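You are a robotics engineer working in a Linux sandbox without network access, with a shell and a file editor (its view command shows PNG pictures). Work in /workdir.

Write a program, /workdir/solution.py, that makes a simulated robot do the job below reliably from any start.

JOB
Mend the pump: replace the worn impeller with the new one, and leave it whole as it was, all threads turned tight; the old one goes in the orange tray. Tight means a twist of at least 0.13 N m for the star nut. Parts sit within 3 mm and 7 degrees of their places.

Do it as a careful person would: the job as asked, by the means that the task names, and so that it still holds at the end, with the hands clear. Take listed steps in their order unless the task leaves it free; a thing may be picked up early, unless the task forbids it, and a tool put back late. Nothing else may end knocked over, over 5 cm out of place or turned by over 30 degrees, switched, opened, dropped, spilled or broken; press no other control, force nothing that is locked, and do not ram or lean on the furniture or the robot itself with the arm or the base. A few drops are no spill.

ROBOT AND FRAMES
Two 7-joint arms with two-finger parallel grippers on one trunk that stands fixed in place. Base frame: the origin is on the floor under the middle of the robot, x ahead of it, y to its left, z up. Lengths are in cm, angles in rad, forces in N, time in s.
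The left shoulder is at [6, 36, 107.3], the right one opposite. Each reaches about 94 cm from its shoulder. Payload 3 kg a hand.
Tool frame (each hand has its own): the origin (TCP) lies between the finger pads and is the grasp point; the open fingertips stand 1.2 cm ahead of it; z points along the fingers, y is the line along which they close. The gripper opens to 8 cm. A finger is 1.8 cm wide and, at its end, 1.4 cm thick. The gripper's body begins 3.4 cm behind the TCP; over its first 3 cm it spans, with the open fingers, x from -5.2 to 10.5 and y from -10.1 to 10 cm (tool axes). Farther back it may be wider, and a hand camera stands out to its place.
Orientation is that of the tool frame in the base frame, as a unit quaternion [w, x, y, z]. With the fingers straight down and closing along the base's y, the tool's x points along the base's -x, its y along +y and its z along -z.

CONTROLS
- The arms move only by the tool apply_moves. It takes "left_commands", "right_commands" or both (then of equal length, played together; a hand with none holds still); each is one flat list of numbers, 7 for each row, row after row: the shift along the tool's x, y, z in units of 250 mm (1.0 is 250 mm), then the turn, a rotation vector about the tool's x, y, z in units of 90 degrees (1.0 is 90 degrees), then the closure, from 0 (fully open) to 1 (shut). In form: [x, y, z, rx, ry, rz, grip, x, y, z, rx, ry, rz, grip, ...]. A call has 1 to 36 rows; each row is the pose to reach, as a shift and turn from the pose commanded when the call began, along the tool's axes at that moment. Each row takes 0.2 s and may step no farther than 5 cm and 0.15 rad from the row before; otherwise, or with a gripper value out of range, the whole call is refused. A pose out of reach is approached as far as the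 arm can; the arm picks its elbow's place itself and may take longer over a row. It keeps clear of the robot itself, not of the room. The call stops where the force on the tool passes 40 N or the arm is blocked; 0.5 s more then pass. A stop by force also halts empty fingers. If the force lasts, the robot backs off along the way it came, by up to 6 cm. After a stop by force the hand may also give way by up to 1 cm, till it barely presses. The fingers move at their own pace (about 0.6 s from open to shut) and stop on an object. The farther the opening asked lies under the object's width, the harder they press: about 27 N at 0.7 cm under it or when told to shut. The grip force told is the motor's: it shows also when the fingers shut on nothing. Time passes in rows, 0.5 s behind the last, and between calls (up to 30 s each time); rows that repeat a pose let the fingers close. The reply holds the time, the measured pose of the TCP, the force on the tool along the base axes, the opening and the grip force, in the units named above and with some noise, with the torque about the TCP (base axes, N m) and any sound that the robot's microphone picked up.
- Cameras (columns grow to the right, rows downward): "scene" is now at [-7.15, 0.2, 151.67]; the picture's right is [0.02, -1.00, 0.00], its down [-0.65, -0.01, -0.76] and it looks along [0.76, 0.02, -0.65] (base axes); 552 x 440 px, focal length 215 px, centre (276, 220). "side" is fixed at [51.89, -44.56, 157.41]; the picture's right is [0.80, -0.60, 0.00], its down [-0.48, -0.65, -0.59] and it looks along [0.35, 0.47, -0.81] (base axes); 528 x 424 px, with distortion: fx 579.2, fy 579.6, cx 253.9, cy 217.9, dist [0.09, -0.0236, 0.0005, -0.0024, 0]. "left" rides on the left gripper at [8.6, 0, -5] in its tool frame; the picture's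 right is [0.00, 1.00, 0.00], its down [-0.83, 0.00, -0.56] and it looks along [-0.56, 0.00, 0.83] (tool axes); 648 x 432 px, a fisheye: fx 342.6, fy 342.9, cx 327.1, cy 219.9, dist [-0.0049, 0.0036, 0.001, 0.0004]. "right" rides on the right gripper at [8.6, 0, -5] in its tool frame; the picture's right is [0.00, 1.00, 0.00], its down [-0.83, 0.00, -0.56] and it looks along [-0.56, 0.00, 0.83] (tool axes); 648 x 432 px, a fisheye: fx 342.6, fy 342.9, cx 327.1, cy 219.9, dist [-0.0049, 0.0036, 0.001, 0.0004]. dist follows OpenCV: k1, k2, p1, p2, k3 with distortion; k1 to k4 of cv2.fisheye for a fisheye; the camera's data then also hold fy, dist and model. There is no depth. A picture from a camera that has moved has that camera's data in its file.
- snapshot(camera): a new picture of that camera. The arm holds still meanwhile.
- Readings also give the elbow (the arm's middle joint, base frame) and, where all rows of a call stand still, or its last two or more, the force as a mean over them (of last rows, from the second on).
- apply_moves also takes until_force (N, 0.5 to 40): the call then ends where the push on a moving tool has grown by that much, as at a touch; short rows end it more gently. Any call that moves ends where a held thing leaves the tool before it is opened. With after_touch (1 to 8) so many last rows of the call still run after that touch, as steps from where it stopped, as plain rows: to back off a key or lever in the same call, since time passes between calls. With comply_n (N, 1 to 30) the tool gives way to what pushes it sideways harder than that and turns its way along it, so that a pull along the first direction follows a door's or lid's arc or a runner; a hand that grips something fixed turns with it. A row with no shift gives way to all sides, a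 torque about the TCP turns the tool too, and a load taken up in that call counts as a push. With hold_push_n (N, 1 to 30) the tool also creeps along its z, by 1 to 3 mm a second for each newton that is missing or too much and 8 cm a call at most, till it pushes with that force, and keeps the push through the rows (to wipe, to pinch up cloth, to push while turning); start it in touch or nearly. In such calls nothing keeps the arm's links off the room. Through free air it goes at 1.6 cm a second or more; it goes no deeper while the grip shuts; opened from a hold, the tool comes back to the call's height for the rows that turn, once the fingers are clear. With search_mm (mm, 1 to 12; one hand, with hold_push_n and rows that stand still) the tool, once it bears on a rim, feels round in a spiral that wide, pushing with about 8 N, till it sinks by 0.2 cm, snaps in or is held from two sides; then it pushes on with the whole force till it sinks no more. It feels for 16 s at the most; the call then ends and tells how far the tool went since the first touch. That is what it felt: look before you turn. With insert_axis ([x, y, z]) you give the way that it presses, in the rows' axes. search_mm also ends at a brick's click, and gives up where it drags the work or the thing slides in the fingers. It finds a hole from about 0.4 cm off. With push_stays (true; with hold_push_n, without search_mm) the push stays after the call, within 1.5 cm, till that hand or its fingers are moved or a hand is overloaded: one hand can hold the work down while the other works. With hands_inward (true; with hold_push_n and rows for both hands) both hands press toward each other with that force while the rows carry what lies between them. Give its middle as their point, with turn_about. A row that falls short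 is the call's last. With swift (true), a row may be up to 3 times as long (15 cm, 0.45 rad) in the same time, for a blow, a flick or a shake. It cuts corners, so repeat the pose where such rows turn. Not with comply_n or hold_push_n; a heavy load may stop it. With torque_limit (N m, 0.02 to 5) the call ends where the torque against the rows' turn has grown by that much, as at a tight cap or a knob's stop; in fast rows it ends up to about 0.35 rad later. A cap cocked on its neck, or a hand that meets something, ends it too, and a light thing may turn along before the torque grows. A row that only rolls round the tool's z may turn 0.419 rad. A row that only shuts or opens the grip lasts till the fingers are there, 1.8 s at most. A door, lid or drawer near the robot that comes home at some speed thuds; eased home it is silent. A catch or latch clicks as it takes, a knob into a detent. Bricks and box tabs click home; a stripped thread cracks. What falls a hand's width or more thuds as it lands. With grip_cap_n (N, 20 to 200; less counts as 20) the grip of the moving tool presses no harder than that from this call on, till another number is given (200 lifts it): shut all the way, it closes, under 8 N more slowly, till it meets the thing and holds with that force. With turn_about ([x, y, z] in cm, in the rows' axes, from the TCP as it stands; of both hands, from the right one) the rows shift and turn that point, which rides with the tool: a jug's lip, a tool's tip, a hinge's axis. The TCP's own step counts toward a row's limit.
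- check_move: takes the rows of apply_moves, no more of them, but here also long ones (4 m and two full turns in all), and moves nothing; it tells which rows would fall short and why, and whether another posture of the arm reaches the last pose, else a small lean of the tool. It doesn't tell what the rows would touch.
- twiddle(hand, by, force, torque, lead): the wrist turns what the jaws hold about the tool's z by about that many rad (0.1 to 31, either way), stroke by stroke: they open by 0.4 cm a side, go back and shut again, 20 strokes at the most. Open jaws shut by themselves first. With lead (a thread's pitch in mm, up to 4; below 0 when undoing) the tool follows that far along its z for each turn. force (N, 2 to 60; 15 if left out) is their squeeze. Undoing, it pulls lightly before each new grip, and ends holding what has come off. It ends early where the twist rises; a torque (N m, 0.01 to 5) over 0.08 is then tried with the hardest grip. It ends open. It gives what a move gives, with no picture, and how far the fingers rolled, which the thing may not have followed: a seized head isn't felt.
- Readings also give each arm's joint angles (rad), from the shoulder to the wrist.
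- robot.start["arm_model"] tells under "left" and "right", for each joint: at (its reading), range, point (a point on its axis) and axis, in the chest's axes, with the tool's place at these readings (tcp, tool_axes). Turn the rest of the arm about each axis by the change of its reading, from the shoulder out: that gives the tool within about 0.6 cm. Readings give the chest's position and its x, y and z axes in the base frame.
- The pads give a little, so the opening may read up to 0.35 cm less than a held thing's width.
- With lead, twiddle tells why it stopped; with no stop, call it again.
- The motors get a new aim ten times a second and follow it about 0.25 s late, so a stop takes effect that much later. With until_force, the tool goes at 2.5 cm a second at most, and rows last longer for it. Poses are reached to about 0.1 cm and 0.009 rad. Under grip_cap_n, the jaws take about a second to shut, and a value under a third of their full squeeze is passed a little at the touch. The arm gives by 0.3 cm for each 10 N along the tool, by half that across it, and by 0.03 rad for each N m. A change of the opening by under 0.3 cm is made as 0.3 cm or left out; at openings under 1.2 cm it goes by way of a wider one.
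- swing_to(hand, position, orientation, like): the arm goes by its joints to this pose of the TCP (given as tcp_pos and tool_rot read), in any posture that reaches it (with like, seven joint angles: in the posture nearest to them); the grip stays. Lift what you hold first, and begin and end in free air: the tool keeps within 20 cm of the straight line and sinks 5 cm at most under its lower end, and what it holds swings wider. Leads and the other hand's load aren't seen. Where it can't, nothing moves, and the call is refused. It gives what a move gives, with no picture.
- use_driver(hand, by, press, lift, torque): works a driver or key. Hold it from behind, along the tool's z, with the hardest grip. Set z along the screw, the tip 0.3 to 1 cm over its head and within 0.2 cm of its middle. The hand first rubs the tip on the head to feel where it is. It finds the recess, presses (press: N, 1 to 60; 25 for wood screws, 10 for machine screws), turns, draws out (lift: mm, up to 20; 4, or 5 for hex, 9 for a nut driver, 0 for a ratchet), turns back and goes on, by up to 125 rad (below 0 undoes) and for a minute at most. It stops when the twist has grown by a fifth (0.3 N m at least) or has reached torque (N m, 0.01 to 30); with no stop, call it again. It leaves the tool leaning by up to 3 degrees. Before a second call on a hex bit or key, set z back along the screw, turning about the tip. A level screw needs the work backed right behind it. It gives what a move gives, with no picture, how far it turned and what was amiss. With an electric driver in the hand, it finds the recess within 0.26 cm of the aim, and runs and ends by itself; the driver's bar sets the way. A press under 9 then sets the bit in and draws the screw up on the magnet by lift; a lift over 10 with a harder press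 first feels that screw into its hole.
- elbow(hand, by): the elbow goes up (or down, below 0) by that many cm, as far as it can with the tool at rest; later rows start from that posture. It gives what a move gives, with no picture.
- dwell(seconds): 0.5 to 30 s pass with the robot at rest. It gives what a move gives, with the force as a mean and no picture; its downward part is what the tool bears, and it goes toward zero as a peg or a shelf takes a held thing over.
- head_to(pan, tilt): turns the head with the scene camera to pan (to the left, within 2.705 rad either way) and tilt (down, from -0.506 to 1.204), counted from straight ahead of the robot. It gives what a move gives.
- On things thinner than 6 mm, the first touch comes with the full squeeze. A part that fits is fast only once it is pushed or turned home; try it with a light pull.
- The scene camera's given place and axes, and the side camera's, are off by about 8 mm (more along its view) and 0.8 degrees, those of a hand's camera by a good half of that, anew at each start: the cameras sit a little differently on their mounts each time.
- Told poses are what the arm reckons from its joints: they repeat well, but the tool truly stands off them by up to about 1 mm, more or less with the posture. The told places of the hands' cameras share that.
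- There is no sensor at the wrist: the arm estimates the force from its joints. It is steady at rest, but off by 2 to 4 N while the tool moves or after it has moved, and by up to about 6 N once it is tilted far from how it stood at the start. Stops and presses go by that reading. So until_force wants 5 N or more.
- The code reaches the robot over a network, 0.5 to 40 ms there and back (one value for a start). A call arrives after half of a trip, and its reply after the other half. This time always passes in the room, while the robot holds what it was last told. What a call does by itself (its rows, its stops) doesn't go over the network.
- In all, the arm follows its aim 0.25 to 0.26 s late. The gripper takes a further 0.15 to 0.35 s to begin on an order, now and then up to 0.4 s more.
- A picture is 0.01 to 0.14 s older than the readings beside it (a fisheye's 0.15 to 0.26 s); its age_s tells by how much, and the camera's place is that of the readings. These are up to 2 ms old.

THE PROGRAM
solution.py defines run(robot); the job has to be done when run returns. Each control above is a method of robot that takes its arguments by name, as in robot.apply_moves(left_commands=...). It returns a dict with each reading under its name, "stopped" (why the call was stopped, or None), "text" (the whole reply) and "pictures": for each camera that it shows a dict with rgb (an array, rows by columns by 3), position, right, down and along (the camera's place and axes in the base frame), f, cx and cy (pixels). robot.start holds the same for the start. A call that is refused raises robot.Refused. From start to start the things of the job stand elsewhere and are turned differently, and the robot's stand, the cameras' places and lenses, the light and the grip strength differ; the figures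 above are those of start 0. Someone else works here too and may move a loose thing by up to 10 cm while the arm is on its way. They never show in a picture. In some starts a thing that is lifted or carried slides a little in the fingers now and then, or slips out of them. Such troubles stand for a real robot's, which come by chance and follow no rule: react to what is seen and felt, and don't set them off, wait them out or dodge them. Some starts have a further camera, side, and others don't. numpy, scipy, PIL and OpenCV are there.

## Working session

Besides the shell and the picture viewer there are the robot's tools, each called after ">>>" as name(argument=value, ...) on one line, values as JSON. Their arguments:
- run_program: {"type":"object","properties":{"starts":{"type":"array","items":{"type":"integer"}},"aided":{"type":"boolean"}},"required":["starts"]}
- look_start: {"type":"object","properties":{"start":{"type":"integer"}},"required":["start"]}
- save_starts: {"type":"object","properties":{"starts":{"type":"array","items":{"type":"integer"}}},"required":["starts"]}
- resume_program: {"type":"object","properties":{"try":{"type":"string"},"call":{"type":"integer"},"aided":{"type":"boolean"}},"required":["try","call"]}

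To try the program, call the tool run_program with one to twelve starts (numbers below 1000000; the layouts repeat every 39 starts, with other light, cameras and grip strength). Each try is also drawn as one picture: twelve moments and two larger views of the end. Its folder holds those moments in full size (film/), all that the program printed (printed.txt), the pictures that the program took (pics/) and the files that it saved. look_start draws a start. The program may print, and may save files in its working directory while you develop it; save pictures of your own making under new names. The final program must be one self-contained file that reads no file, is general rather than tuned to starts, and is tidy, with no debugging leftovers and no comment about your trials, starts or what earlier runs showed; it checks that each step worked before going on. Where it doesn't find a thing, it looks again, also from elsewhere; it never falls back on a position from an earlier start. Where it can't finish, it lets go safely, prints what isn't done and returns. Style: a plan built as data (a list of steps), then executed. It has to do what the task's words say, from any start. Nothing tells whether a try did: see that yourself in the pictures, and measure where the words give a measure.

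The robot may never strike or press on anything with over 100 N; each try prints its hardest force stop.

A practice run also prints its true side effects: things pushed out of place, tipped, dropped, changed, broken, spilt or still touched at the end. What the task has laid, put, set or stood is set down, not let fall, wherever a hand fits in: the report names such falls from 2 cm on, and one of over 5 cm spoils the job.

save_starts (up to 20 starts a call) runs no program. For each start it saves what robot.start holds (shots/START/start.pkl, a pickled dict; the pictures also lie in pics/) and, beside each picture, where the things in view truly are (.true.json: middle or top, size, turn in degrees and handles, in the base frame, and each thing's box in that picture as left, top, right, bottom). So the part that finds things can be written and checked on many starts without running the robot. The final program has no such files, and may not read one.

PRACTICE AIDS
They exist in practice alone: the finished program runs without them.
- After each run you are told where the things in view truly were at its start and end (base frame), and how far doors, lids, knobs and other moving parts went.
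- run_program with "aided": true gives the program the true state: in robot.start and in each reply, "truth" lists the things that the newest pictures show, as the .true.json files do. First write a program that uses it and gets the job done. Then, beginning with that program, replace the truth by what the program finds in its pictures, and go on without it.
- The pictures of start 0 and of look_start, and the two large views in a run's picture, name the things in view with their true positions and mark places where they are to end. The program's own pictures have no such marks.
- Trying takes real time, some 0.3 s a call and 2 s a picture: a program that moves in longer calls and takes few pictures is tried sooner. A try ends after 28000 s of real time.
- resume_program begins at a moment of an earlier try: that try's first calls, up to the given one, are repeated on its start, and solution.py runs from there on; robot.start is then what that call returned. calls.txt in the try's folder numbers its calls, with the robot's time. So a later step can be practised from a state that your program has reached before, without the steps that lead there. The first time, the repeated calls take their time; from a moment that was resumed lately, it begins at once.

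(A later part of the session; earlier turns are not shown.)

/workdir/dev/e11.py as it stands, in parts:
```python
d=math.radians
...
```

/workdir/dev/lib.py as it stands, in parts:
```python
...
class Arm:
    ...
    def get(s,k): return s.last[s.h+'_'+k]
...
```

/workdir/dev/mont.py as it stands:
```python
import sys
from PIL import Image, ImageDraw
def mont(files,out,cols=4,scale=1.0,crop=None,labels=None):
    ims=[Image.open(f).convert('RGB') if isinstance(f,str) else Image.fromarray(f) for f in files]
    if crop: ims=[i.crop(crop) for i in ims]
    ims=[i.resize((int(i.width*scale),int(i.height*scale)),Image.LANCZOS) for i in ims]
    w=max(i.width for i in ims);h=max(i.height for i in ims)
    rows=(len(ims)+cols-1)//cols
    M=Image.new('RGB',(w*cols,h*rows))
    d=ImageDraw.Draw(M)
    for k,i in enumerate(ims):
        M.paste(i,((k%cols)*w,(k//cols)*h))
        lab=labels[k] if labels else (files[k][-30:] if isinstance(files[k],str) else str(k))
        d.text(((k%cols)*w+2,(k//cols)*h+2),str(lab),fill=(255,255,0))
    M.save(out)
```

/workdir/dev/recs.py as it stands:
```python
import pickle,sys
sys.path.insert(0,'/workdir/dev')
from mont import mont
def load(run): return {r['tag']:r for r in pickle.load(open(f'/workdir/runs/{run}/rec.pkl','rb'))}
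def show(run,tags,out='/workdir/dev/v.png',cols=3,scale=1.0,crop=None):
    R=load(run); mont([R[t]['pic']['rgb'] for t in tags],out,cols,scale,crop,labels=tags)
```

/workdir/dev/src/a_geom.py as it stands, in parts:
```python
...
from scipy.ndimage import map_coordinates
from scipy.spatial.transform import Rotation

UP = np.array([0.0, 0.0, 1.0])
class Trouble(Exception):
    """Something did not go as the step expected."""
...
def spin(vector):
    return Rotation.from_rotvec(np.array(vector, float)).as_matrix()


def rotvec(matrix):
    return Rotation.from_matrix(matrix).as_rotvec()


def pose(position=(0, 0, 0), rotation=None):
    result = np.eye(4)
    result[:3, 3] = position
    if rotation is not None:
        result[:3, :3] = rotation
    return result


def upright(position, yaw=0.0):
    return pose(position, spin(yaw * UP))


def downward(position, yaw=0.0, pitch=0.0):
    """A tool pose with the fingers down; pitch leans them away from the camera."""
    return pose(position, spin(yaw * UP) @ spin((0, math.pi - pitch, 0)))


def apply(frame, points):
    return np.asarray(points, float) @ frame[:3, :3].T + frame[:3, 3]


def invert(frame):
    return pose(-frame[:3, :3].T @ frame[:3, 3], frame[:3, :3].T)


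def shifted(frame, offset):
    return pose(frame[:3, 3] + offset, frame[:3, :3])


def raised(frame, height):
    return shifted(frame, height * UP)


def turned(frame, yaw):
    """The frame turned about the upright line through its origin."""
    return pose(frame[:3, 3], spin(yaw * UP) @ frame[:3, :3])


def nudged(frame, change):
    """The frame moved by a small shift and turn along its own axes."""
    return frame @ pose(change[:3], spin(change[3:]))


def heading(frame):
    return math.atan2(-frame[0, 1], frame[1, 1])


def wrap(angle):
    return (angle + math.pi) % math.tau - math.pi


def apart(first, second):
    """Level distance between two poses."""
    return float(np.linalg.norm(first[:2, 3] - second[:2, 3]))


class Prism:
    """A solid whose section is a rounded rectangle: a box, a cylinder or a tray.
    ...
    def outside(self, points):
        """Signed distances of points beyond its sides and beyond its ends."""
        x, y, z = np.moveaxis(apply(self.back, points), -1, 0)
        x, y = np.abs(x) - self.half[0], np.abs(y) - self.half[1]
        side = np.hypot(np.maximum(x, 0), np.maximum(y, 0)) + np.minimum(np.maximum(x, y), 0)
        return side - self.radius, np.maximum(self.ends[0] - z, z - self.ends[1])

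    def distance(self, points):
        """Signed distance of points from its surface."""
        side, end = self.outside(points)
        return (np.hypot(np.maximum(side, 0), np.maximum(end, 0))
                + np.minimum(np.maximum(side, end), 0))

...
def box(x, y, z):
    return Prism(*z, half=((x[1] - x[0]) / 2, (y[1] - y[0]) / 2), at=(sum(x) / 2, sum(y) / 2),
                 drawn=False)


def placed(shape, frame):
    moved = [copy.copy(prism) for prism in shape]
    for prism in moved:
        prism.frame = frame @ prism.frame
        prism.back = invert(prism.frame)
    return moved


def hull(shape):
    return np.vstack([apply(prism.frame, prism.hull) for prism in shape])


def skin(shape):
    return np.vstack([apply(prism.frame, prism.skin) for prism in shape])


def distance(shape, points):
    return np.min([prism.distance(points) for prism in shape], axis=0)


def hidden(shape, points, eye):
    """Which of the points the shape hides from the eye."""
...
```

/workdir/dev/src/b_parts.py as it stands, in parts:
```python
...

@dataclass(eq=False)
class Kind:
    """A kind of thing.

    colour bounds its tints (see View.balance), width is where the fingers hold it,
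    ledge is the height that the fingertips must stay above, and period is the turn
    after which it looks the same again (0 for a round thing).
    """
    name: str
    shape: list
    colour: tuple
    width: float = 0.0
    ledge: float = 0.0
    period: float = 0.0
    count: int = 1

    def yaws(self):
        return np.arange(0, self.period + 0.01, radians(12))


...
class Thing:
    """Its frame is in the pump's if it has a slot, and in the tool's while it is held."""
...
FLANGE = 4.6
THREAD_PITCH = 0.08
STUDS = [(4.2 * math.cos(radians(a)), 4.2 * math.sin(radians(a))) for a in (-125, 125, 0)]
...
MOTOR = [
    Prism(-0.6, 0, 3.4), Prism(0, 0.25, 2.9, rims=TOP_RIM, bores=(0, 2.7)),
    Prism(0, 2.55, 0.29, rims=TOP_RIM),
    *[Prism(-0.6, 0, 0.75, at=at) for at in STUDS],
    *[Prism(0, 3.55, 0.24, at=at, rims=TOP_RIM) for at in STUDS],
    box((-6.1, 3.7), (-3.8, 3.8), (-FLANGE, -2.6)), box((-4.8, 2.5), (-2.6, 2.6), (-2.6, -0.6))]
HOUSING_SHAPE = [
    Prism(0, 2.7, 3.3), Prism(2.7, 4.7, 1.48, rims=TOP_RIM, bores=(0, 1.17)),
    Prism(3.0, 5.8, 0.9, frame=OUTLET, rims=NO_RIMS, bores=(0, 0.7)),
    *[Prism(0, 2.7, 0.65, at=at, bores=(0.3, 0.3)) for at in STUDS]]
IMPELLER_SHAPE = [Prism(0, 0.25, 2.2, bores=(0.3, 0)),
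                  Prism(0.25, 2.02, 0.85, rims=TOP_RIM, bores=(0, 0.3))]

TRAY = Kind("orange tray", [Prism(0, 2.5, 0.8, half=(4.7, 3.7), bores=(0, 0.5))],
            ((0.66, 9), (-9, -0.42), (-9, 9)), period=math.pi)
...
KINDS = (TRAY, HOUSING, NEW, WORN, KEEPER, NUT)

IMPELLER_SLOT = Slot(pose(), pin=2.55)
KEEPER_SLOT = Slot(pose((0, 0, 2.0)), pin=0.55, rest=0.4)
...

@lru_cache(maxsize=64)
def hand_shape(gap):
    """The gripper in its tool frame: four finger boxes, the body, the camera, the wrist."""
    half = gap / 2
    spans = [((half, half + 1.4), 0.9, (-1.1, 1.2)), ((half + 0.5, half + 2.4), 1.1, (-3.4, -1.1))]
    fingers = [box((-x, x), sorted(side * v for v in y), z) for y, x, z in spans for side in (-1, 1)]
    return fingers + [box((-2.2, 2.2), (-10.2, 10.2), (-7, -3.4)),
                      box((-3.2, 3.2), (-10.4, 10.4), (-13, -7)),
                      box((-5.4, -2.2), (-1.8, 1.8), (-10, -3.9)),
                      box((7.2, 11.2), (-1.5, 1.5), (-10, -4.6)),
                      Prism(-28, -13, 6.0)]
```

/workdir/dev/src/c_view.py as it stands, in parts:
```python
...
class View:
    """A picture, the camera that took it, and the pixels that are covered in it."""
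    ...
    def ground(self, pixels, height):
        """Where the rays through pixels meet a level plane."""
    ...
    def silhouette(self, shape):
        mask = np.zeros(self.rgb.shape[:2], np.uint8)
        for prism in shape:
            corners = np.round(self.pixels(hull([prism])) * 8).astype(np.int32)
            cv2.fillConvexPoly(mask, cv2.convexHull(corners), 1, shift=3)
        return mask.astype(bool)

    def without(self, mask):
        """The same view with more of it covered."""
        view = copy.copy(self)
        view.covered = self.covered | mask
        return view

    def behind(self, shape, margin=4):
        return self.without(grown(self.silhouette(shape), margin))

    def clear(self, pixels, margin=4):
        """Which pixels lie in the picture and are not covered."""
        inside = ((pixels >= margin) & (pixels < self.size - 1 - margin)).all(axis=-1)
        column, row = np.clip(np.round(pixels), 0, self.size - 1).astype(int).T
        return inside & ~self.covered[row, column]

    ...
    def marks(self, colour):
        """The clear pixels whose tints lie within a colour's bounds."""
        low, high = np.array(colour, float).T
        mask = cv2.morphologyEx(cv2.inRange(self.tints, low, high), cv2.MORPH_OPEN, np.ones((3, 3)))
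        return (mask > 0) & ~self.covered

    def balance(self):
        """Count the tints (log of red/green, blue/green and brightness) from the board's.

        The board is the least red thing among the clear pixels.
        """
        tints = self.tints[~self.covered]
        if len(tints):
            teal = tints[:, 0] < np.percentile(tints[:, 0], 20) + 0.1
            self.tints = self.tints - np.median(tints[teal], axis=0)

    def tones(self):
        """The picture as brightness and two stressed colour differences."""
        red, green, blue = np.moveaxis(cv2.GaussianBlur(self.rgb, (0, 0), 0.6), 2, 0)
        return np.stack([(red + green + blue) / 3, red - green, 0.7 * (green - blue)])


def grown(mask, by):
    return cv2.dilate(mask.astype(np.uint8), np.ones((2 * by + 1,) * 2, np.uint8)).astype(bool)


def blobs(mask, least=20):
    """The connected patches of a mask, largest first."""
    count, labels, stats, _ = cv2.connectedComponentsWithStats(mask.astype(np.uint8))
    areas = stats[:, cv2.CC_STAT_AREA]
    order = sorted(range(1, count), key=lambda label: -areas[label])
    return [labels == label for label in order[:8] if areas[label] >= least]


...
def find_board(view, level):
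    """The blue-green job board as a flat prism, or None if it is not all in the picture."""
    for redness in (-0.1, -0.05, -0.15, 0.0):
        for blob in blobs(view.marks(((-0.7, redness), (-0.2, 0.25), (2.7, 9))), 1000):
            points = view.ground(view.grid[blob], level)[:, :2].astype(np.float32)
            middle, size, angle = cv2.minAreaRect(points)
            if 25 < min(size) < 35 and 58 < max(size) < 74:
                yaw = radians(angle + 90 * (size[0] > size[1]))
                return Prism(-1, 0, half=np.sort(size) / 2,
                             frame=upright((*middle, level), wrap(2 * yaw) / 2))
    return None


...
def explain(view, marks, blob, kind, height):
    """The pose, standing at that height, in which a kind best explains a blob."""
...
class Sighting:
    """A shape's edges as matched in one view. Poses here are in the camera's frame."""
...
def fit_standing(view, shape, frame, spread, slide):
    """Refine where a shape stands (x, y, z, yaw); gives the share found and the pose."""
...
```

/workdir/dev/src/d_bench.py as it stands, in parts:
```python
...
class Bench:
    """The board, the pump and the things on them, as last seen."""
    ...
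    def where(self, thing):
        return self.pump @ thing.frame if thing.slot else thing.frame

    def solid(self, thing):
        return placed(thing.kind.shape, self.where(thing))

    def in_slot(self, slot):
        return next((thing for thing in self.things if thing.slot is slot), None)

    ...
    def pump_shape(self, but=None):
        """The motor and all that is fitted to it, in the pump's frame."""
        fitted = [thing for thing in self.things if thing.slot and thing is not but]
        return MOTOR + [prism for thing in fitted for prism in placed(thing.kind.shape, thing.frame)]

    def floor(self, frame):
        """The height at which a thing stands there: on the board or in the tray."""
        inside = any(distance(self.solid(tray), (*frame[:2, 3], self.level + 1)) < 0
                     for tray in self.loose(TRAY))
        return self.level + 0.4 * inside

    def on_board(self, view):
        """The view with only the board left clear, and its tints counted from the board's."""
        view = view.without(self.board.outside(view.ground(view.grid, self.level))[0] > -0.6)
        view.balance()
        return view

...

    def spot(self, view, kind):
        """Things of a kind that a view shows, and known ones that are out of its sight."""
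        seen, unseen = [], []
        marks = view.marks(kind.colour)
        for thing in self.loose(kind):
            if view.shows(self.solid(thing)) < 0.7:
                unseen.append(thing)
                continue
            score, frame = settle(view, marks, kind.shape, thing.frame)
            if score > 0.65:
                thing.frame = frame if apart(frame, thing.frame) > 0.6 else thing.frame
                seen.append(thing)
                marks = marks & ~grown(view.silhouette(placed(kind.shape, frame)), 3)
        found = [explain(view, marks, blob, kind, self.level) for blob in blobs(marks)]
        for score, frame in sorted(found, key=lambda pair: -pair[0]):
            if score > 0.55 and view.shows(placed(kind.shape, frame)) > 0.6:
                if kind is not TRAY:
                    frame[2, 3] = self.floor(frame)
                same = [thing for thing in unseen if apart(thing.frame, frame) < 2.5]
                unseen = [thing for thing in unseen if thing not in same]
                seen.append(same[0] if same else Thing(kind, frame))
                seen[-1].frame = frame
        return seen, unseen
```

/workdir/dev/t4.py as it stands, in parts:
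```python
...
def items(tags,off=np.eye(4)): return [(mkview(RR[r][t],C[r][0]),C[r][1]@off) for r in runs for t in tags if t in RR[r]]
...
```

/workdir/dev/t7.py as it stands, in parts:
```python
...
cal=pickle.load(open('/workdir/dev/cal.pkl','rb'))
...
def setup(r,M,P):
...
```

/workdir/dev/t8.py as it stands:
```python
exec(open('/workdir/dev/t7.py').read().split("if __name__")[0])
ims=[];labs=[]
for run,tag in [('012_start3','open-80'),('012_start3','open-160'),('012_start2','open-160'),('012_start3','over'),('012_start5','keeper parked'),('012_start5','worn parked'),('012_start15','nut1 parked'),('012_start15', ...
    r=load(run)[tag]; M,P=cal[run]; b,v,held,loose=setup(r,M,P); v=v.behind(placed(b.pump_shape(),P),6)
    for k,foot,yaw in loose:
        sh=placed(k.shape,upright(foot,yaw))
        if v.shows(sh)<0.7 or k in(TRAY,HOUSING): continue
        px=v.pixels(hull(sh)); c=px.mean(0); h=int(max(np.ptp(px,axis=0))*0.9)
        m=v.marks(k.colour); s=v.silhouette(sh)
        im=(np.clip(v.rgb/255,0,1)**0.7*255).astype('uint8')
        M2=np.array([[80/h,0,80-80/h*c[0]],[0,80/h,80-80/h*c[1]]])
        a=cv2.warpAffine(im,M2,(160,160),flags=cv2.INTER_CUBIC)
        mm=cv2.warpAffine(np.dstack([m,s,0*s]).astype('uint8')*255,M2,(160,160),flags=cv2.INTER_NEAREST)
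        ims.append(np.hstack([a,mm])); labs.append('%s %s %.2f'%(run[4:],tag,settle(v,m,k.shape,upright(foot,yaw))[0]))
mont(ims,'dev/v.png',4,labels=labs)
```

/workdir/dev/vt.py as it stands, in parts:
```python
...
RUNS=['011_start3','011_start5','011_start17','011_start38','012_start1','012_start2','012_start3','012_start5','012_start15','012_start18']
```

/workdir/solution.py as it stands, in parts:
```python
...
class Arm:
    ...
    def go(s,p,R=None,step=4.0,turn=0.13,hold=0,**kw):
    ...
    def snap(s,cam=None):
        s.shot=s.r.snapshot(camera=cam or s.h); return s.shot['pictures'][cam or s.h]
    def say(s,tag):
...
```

View /workdir/dev/v.png

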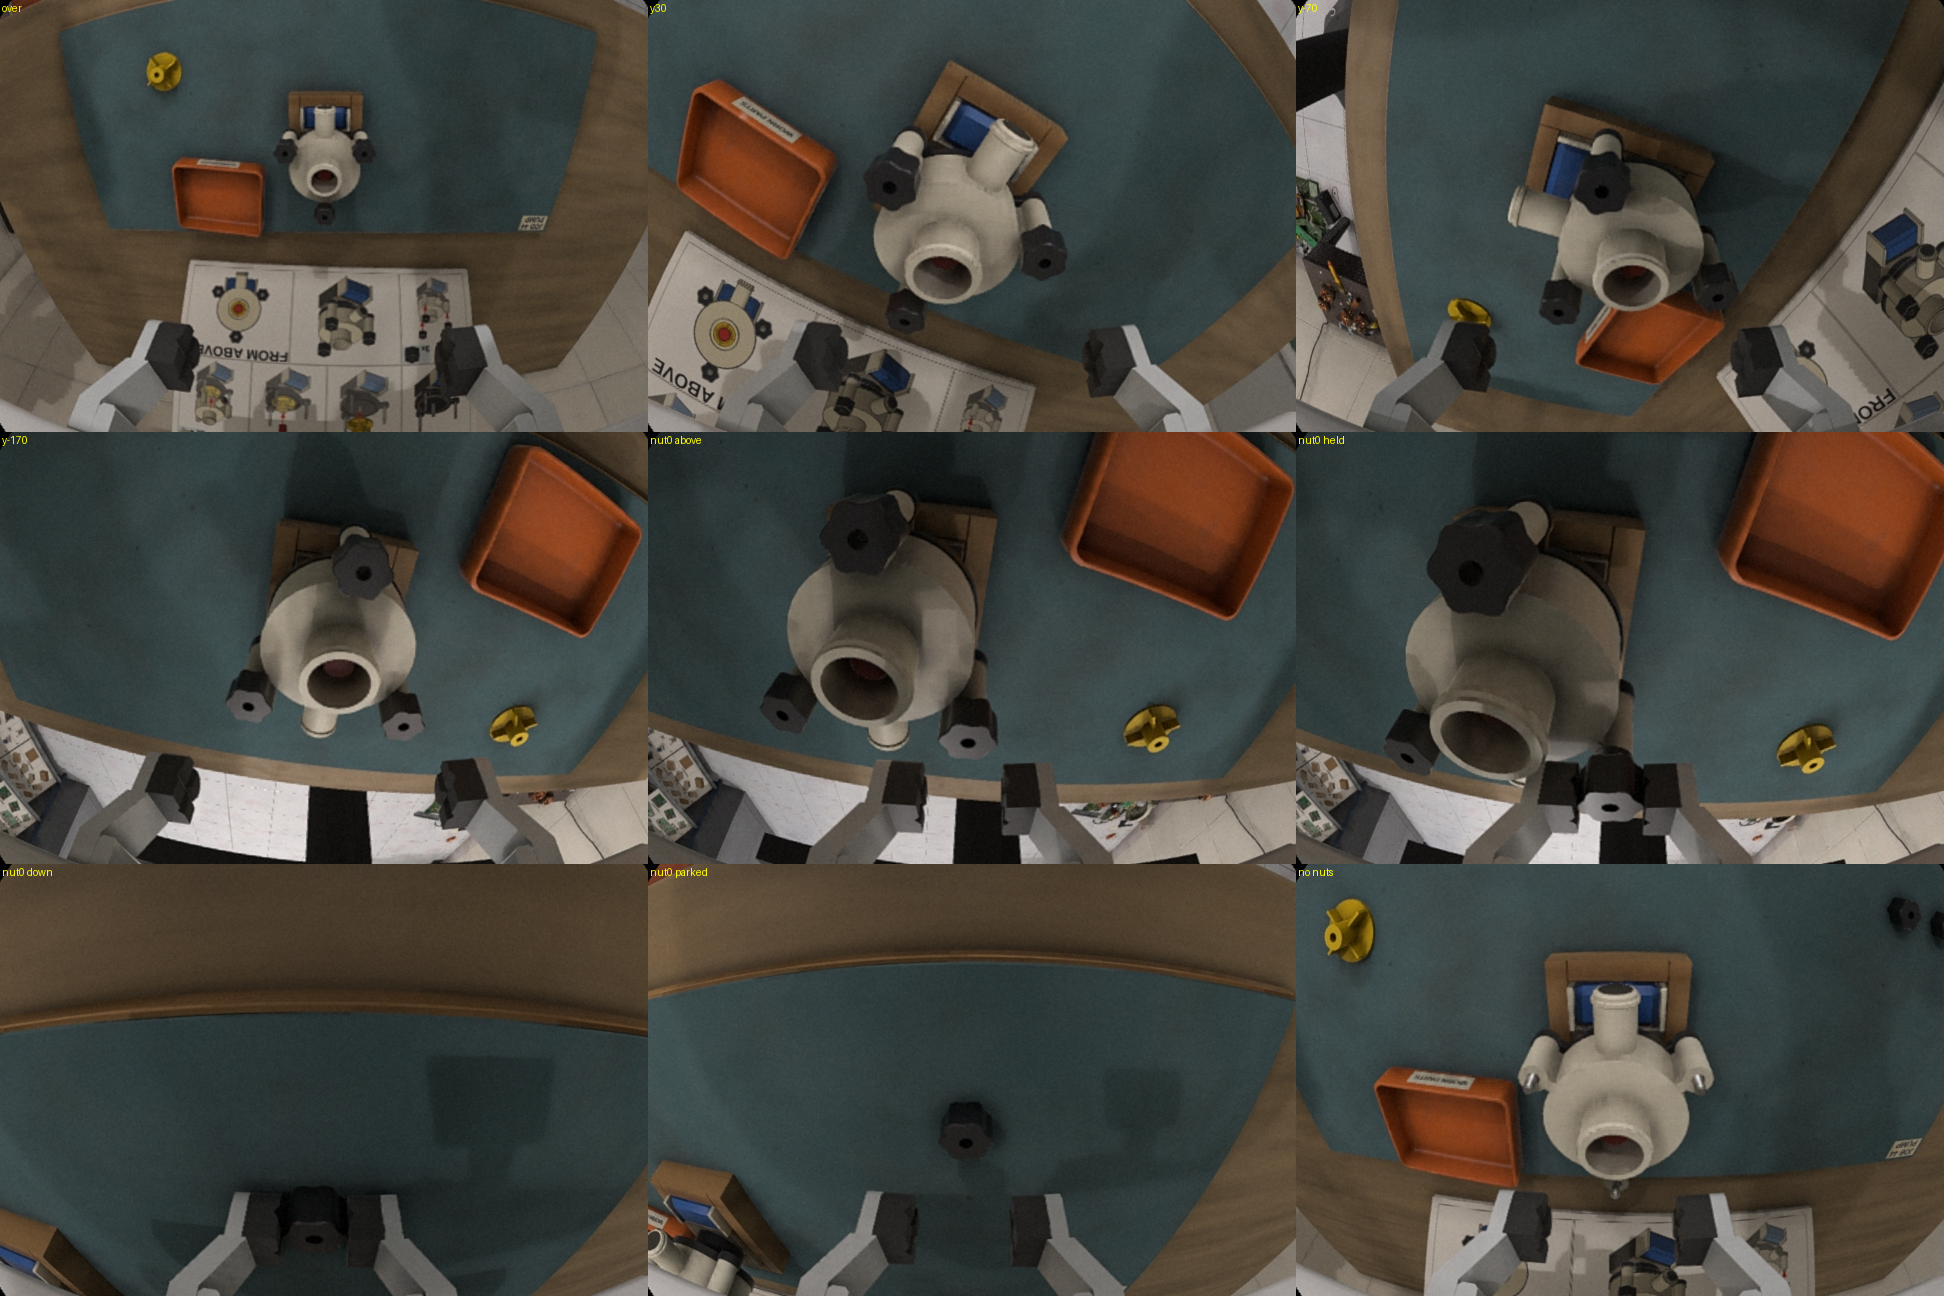

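```bash
cd /workdir; sed -i "s/('012_start5','keeper parked'),('012_start5','worn parked')/('012_start1','keeper parked'),('012_start2','worn parked')/; s/('012_start15','bare0')/('012_start15','open0')/" dev/t8.py; python3 dev/t8.py && echo ok; python3 -c "
import sys; sys.path.insert(0,'dev')
from recs import *
for r in ('012_start5','012_start15','012_start18'): print(r,len(load(r)),list(load(r))[-1])"
```

```text
ok
012_start5 20 nut2 up
012_start15 44 bare top
012_start18 44 bare top
```

View /workdir/dev/v.png

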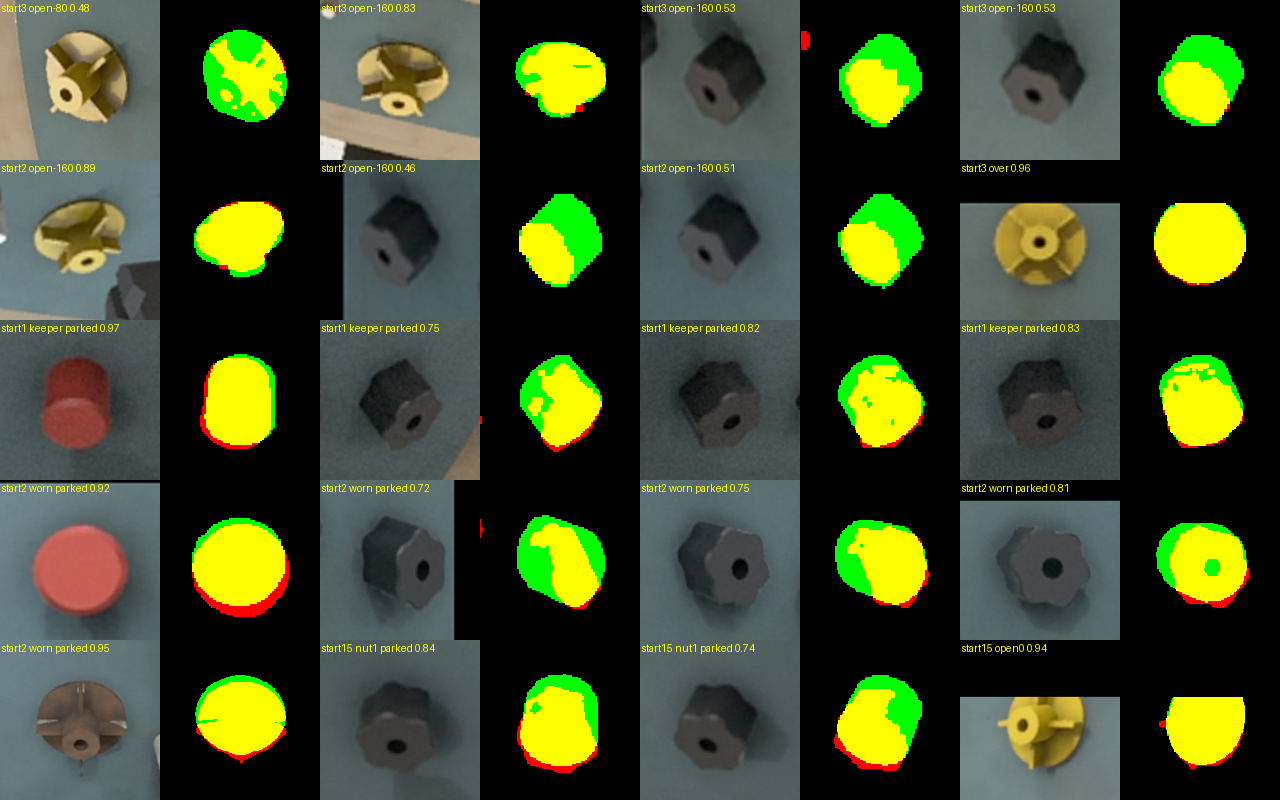

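```bash
cd /workdir; cat > dev/t9.py <<'EOF'
exec(open('/workdir/dev/t7.py').read().split("if __name__")[0])
D={}
rng=np.random.default_rng(0)
for run in RUNS+['013_start1','014_start1']:
    R=load(run); M,P=cal.get(run,cal['012_start1'])
    for tag,r in R.items():
        if any(w in tag for w in (' at',' up',' set',' tight')): continue
        b,v,held,loose=setup(r,M,P); v=v.behind(placed(b.pump_shape(),P),8)
        rest=~v.covered
        for k,foot,yaw in loose:
            s=v.silhouette(placed(k.shape,upright(foot,yaw))); rest&=~grown(s,8)
            m=~grown(~s,3)&~v.covered
            if m.sum()>30: t=v.tints[m]; D.setdefault(k.name,[]).append(t[rng.integers(0,len(t),200)])
        t=v.tints[rest]
        if len(t): D.setdefault('board',[]).append(t[rng.integers(0,len(t),1500)])
D={k:np.vstack(v) for k,v in D.items()}; pickle.dump(D,open('/workdir/dev/tints.pkl','wb'))
W=420; im=np.zeros((W,2*W,3),np.uint8)
col={'board':(0,160,160),'star nut':(200,200,255),'housing':(255,255,255),'new impeller':(255,255,0),'worn impeller':(150,90,50),'keeper':(255,0,80),'orange tray':(255,130,0)}
from PIL import Image,ImageDraw
I=Image.new('RGB',(1400,700)); d=ImageDraw.Draw(I)
fx=lambda u:(u+0.3)/1.9*700
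for g in np.arange(-0.2,1.6,0.2):
    for o in (0,700): d.line([fx(g)+o,0,fx(g)+o,700],fill=(50,50,50)); d.text((fx(g)+o+2,2),'%.1f'%g)
for g in np.arange(-1.4,0.4,0.2): y=(0.35-g)/1.8*700; d.line([0,y,700,y],fill=(50,50,50)); d.text((2,y),'v%.1f'%g)
for g in np.arange(-2,1.6,0.25): y=(1.5-g)/3.5*700; d.line([700,y,1400,y],fill=(50,50,50)); d.text((702,y),'l%.2f'%g)
for k in ('orange tray','housing','board','new impeller','worn impeller','keeper','star nut'):
    t=D[k]; t=t[rng.integers(0,len(t),40000 if k=='board' else 5000)]
    d.point([(fx(a),(0.35-b)/1.8*700) for a,b,c in t],fill=col[k] if k!='star nut' else (80,80,255)); d.point([(700+fx(a),(1.5-c)/3.5*700) for a,b,c in t],fill=col[k] if k!='star nut' else (80,80,255))
I.save('dev/v.png')
EOF
python3 dev/t9.py && echo ok
```

```text
Traceback (most recent call last):
  File "/workdir/dev/t9.py", line 4, in <module>
    for run in RUNS+['013_start1','014_start1']:
               ^^^^
NameError: name 'RUNS' is not defined
```

```bash
cd /workdir; sed -i "s/for run in RUNS+/for run in list(cal)+/" dev/t9.py; python3 dev/t9.py && echo ok
```

```text
ok
```

View /workdir/dev/v.png

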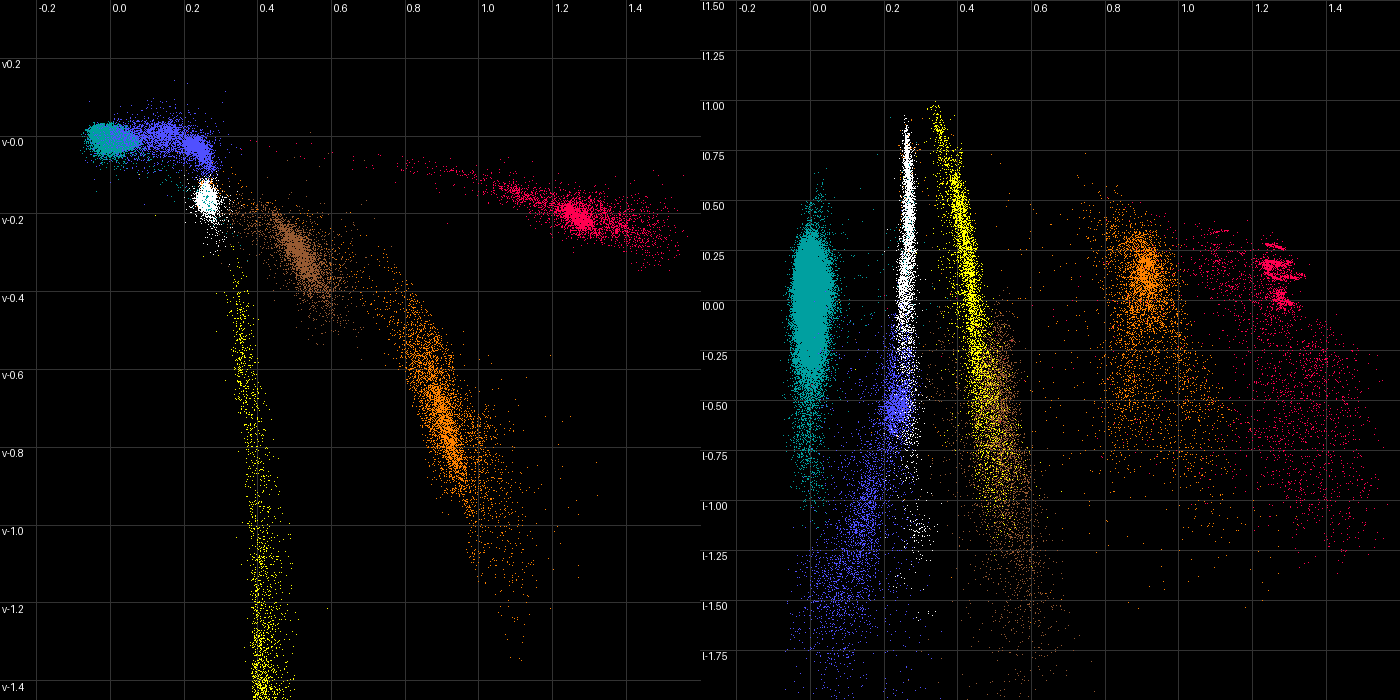

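```bash
cd /workdir; python3 - <<'EOF'
s=open('/workdir/dev/src/b_parts.py').read()
a=s.index('TRAY = Kind('); b=s.index('KINDS = ')
s=s[:a]+'''ANY = (-9, 9)
TRAY = Kind("orange tray", [Prism(0, 2.5, 0.8, half=(4.7, 3.7), bores=(0, 0.5))],
            [((0.68, 1.25), (-9, -0.3), ANY)], period=math.pi)
HOUSING = Kind("housing", HOUSING_SHAPE, [((0.15, 0.36), (-0.28, -0.08), ANY)],
               width=2.95, ledge=2.7, period=math.tau)
NEW = Kind("new impeller", IMPELLER_SHAPE,
           [((0.2, 0.7), (-9, -0.55), ANY), ((0.28, 0.5), (-9, -0.27), (0.3, 9))],
           width=1.6, ledge=1.1)
WORN = Kind("worn impeller", IMPELLER_SHAPE, [((0.33, 0.7), (-0.55, -0.1), (-9, 0.3))],
            width=1.6, ledge=1.1)
KEEPER = Kind("keeper", [Prism(0.05, 1.35, 0.7, bores=(0.3, 0))],
              [((0.6, 9), (-0.22, 9), ANY), ((1.05, 9), (-0.45, 9), ANY)], width=1.3)
NUT = Kind("star nut", [Prism(0.03, 1.4, 0.97, bores=(0.24, 0.24))],
           [((0.09, 0.34), (-0.11, 0.2), (-9, 0.2)), ((-9, 0.34), (-0.11, 0.2), (-9, -0.95))],
           width=2.0, count=3)
'''+s[b:]
s=s.replace("colour bounds its tints (see View.balance), width","colour lists bounds of its tints (see View.balance), width").replace("    colour: tuple","    colour: list")
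s=s.replace('''    colour lists bounds of its tints (see View.balance), width is where the fingers hold it,
    ledge is the height that the fingertips must stay above, and period is the turn
    after which it looks the same again (0 for a round thing).''','''    colour lists bounds of its tints (see View.balance), width is taken where the
    fingers hold it, ledge is the height that the fingertips must stay above, and
    period is the turn after which it looks the same again (0 for a round thing).''')
open('/workdir/dev/src/b_parts.py','w').write(s)
s=open('/workdir/dev/src/c_view.py').read()
a=s.index("        low, high = np.array(colour, float).T"); b=s.index("    def balance(self):")
s=s[:a]+'''        mask = sum(cv2.inRange(self.tints, *np.array(bounds, float).T) // 255 for bounds in colour)
        return (cv2.morphologyEx(mask, cv2.MORPH_OPEN, np.ones((3, 3))) > 0) & ~self.covered

'''+s[b:]
s=s.replace("view.marks(((-0.7, redness), (-0.2, 0.25), (2.7, 9)))","view.marks([((-0.7, redness), (-0.2, 0.25), (2.7, 9))])")
open('/workdir/dev/src/c_view.py','w').write(s)
EOF
python3 dev/t7.py 012_start1 012_start2 012_start3 012_start5 012_start15 012_start18 013_start1 014_start1 011_start17 011_start38 2>&1 | tail -50
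```

```text
012_start1 n 44 s/pic 0.49 found 80 err [0.16 0.74 1.06]
012_start2 n 44 s/pic 0.46 found 83 err [0.2  0.53 0.73]
012_start3 n 44 s/pic 0.33 found 84 err [0.23 0.43 0.63]
012_start5 n 20 s/pic 0.22 found 11 err [0.28 0.61 0.81]
012_start15 n 44 s/pic 0.37 found 91 err [0.18 0.35 0.52]
012_start18 n 44 s/pic 0.33 found 78 err [0.2  0.39 0.65]
013_start1 n 15 s/pic 0.39 found 29 err [0.13 0.66 0.97]
014_start1 nut2 tight FALSE worn impeller [72.9 28.7 75.1]
014_start1 n 22 s/pic 0.22 found 48 err [0.1  0.29 1.09]
011_start17 n 5 s/pic 0.22 found 7 err [0.17 0.26 0.27]
011_start38 n 5 s/pic 0.33 found 6 err [0.18 0.23 0.23]
```

```bash
cd /workdir; python3 - <<'EOF'
s=open('/workdir/dev/src/b_parts.py').read()
a=s.index('@dataclass(eq=False)\nclass Slot'); b=s.index('@dataclass(eq=False)\nclass Thing')
s=s[:a]+'''@dataclass(eq=False)
class Slot:
    """A part's place on the pump.

    pin is how far the shaft or studs stand above the seat, push is the force that
    takes the part home, and thread is the last of the way, which is screwed.
    """
    kinds: tuple
    seat: np.ndarray
    pin: float
    push: float = 6.0
    thread: float = 0.0


'''+s[b:]
a=s.index('IMPELLER_SLOT ='); b=s.index('@lru_cache')
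s=s[:a]+'''IMPELLER_SLOT = Slot((NEW, WORN), pose(), pin=2.55)
KEEPER_SLOT = Slot((KEEPER,), pose((0, 0, 2.0)), pin=0.55, push=22.0)
HOUSING_SLOT = Slot((HOUSING,), pose(), pin=3.55)
NUT_SLOTS = [Slot((NUT,), pose((*at, 2.7)), pin=0.85, thread=0.5) for at in STUDS]
SLOTS = [IMPELLER_SLOT, KEEPER_SLOT, HOUSING_SLOT, *NUT_SLOTS]


'''+s[b:]
s=s.replace("box((7.2, 11.2), (-1.5, 1.5), (-10, -4.6))","box((7.2, 11.2), (-1.5, 1.5), (-10, -4.2))")
s+='''def grasp(kind, frame, yaw, pitch):
    """The tool pose that holds a standing part with the fingertips just above its ledge."""
    fingertips = 1.2 * math.cos(pitch) + 0.9 * abs(math.sin(pitch))
    return downward(frame[:3, 3] + (kind.ledge + 0.25 + fingertips) * UP, yaw, pitch)


'''
open('/workdir/dev/src/b_parts.py','w').write(s)
s=open('/workdir/dev/src/c_view.py').read()
a=s.index("    def balance(self):"); b=s.index("    def tones(self):")
s=s[:a]+'''    def balance(self, board):
        """Count the tints (log of red/green, blue/green and brightness) from the board's.

        board marks the pixels that look toward it; it is the least red thing there.
        """
        tints = self.tints[board & ~self.covered]
        if len(tints):
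            teal = tints[:, 0] < np.percentile(tints[:, 0], 20) + 0.1
            self.tints = self.tints - np.median(tints[teal], axis=0)

'''+s[b:]
open('/workdir/dev/src/c_view.py','w').write(s)
s=open('/workdir/dev/src/d_bench.py').read()
a=s.index("    def on_board(self, view):"); b=s.index("    def spot(self, view, kind):")
s=s[:a]+'''    def missing(self, held=None):
        """The kinds of which a thing is not accounted for."""
        return [kind for kind in KINDS
                if sum(thing.kind is kind for thing in self.things) + (kind is held) < kind.count]

    def on_board(self, view):
        """Balance the view's tints on the board; gives it with only the board left clear."""
        board = self.board.outside(view.ground(view.grid, self.level))[0] < -0.6
        view.balance(board)
        return view.without(~board)

    def find_pump(self, view):
        """Find the whole pump by its housing; True if it is in the view."""
        board = self.on_board(view)
        marks = board.marks(HOUSING.colour)
        found = [explain(board, marks, blob, HOUSING, self.level + FLANGE) for blob in blobs(marks)]
        score, frame = max(found, key=lambda pair: pair[0], default=(0, None))
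        if score < 0.45:
            return False
        self.things = [Thing(slot.kinds[-1], slot.seat, slot) for slot in SLOTS]
        fits = [fit_standing(view, self.pump_shape(), turned(frame, radians(turn)),
                             (1, 1, 0.01, 0.2), slide=8) for turn in (0, -12, 12, -120, 120)]
        share, self.pump = max(fits, key=lambda pair: pair[0])
        return share > 0.45

    def refit_pump(self, view):
        share, frame = fit_standing(view, self.pump_shape(), self.pump, (0.15, 0.15, 0.001, 0.01), 6)
        if share < 0.4:
            raise Trouble("the pump does not look as it should")
        self.pump = frame

    def in_its_slot(self, view, kind, slot):
        """The part that a view shows in a slot, at the height it has there, or None."""
        others = self.pump_shape(but=self.in_slot(slot))
        eye = apply(invert(self.pump), view.camera[:3, 3])
        marks = view.marks(kind.colour)

        def coloured(lift):
            shape = placed(kind.shape, raised(slot.seat, lift))
            points = skin(shape)
            pixels = view.pixels(apply(self.pump, points[~hidden(others + shape, points, eye)]))
            column, row = np.round(pixels[view.clear(pixels)]).astype(int).T
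            return marks[row, column].sum() / max(len(row), 20)

        lift = max(np.arange(0, slot.pin + 0.1, 0.5), key=coloured)
        if coloured(lift) < 0.5:
            return None
        share, frame = fit_standing(view, kind.shape, self.pump @ raised(slot.seat, lift),
                                    (0.04, 0.04, 0.4, 0.005), slide=10)
        lift = frame[2, 3] - (self.pump @ slot.seat)[2, 3]
        return Thing(kind, raised(slot.seat, lift), slot) if share > 0.35 else None

    def locate(self, view, thing):
        """Measure a thing's pose in a close view."""
        if thing.slot:
            self.refit_pump(view)
            seen = self.in_its_slot(view, thing.kind, thing.slot)
            frame = seen.frame if seen else None
        else:
            share, frame = fit_standing(view, thing.kind.shape, thing.frame,
                                        (0.5, 0.5, 0.001, 0.2 if thing.kind.period else 1e-4), 14)
            frame = frame if share > 0.35 else None
        if frame is None or thing not in self.things:
            self.things = [other for other in self.things if other is not thing]
            raise Trouble(f"the {thing.kind.name} is not where it was")
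        thing.frame = frame

    def update(self, view, held=None):
        """Bring the list of loose things up to date with a view."""
        view = self.on_board(view).behind(placed(self.pump_shape(), self.pump), 6)
        for kind in KINDS:
            count = kind.count - sum(thing.kind is kind for thing in self.things if thing.slot)
            seen, unseen = self.spot(view, kind)
            others = [thing for thing in self.things if thing.slot or thing.kind is not kind]
            self.things = others + (seen + unseen)[:count - (kind is held)]
            if kind is not TRAY:
                view = view.behind([prism for thing in seen for prism in self.solid(thing)], 2)

'''+s[b:]
s+='''    def obstacles(self, but=None):
        """Points on all that stands on the board."""
        loose = [self.solid(thing) for thing in self.things if not thing.slot and thing is not but]
        return skin(sum(loose, placed(self.pump_shape(but), self.pump)))

    def room(self, solid, points, below):
        """How far a solid keeps from the points, other than those well below it.

        There is no room in the board, nor behind it, where the leaflet stands.
        """
        corners = hull(solid)
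        lowest = corners[:, 2].min()
        behind = apply(self.board.back, corners)[:, 0].max() - self.board.half[0]
        if lowest < self.level + 0.1 or behind > 3:
            return 0.0
        return distance(solid, points[points[:, 2] > lowest - below]).min(initial=9.0)

    def free_spots(self, kind, hands):
        """Places on the board that the hands reach, near the pump and away from the tray."""
        size = np.linalg.norm(hull(kind.shape)[:, :2], axis=1).max()
        steps = [np.arange(size + 3 - half, half - size - 3, 1.5) for half in self.board.half]
        spots = apply(self.board.frame, [(x, y, 0) for x, y in itertools.product(*steps)])
        spots[:, 2] = self.level
        for points, margin in ((self.obstacles(), 3.5), (skin(placed(MOTOR, self.pump)), 6)):
            spots = spots[KDTree(points[:, :2]).query(spots[:, :2])[0] > size + margin]
        spots = [upright(spot, heading(self.pump)) for spot in spots
                 if all(hand.reaches(downward(spot)) for hand in hands)]
        trays = [tray.frame for tray in self.loose(TRAY)]
        return sorted(spots, key=lambda spot: apart(spot, self.pump)
                      - 0.5 * sum(apart(spot, tray) for tray in trays))[:24:2]

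    def tray_spots(self):
        """Places for an impeller in the tray, its middle first."""
        offsets = sorted(itertools.product((0, -2.2, 2.2), (0, -1.2, 1.2)), key=np.linalg.norm)
        return [tray.frame @ pose((x, y, 0.4)) for tray in self.loose(TRAY) for x, y in offsets]


'''
open('/workdir/dev/src/d_bench.py','w').write(s)
s=open('/workdir/dev/src/a_geom.py').read()
s=s.replace("from scipy.spatial.transform import Rotation","from scipy.spatial import KDTree\nfrom scipy.spatial.transform import Rotation")
open('/workdir/dev/src/a_geom.py','w').write(s)
EOF
cat > dev/src/e_hand.py <<'EOF'
# ------------------------------------------------------------------- a hand

class Hand:
    """One arm with its gripper and camera."""

    def __init__(self, robot, side):
        self.robot, self.side = robot, side
        start = robot.start
        self.shoulder = (np.array(start["arm_model"][side]["point"][0]) @ start["chest axes"]
                         + start["chest position"])
        self.outward = 1 if side == "left" else -1
        self.rest = downward(self.shoulder + (39, 2 * self.outward, -2))
        self.read(start)
        self.eye = apply(invert(self.tool), start["pictures"][side]["position"])
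        self.opening = self.gap
        self.mount, self.calibrated = np.eye(4), False
        self.load = None

    def read(self, reply):
        position, (w, x, y, z), self.gap, self.torque = (
            reply[f"{self.side}_{key}"] for key in ("tcp_pos", "tool_rot", "finger_gap", "torque"))
        self.tool = pose(position, Rotation.from_quat((x, y, z, w)).as_matrix())
        self.stopped = reply["stopped"]

    def middle_roll(self, position):
        """The tool's heading there with the wrist in the middle of its range."""
        x, y, _ = position - self.shoulder
        return math.atan2(y, x) - self.outward * radians(45)

    def roll(self, tool):
        """The tool's heading, counted the way the wrist can go."""
        middle = self.middle_roll(tool[:3, 3])
        return middle + wrap(heading(tool) - middle)

    def reaches(self, tool):
        axis = tool[:3, 2]
        wrist = tool[:3, 3] - 20.7 * axis - self.shoulder
        along = wrist @ axis
        stretch = math.hypot(np.linalg.norm(wrist - along * axis) - 8.8, along)
        return stretch < 70.8 and abs(self.roll(tool) - self.middle_roll(tool[:3, 3])) < radians(145)

    def within_reach(self, tool):
        """The pose, drawn toward the shoulder as far as it has to be."""
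        back = (self.shoulder - tool[:3, 3]) * (1, 1, 0)
        poses = [shifted(tool, part * back) for part in np.arange(0, 0.4, 0.01)]
        return next((near for near in poses if self.reaches(shifted(near, -0.01 * back))), tool)

    def holds(self, kind):
        return self.opening == 0 and kind.width - 0.45 < self.gap < kind.width + 0.35

    def shape(self):
        """All that moves with the tool, with room for empty fingers to open."""
        if self.load:
            return hand_shape(self.load.kind.width) + placed(self.load.kind.shape, self.load.frame)
        return [box((-1.1, 1.1), (-6.4, 6.4), (-3.4, 1.2))] + hand_shape(0)[4:]

    def line(self, start, goal, step):
        """Tool poses at most a step apart from start to goal."""
        first, last = self.roll(start), self.roll(goal)
        lean = turned(start, -first)[:3, :3]
        change = rotvec(lean.T @ turned(goal, -last)[:3, :3])
        way = goal[:3, 3] - start[:3, 3]
        count = 1 + int(max(np.linalg.norm(way) / step,
                            (abs(last - first) + np.linalg.norm(change)) / 0.13))
        return [turned(pose(start[:3, 3] + part * way, lean @ spin(part * change)),
                       first + part * (last - first)) for part in np.arange(1, count + 1) / count]

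    def play(self, rows, **options):
        """Run rows of (pose from the tool as it stands, opening); False if they were stopped."""
        numbers = [[*step[:3, 3] / 25, *rotvec(step[:3, :3]) / radians(90), 1 - min(opening, 8) / 8]
                   for step, opening in rows]
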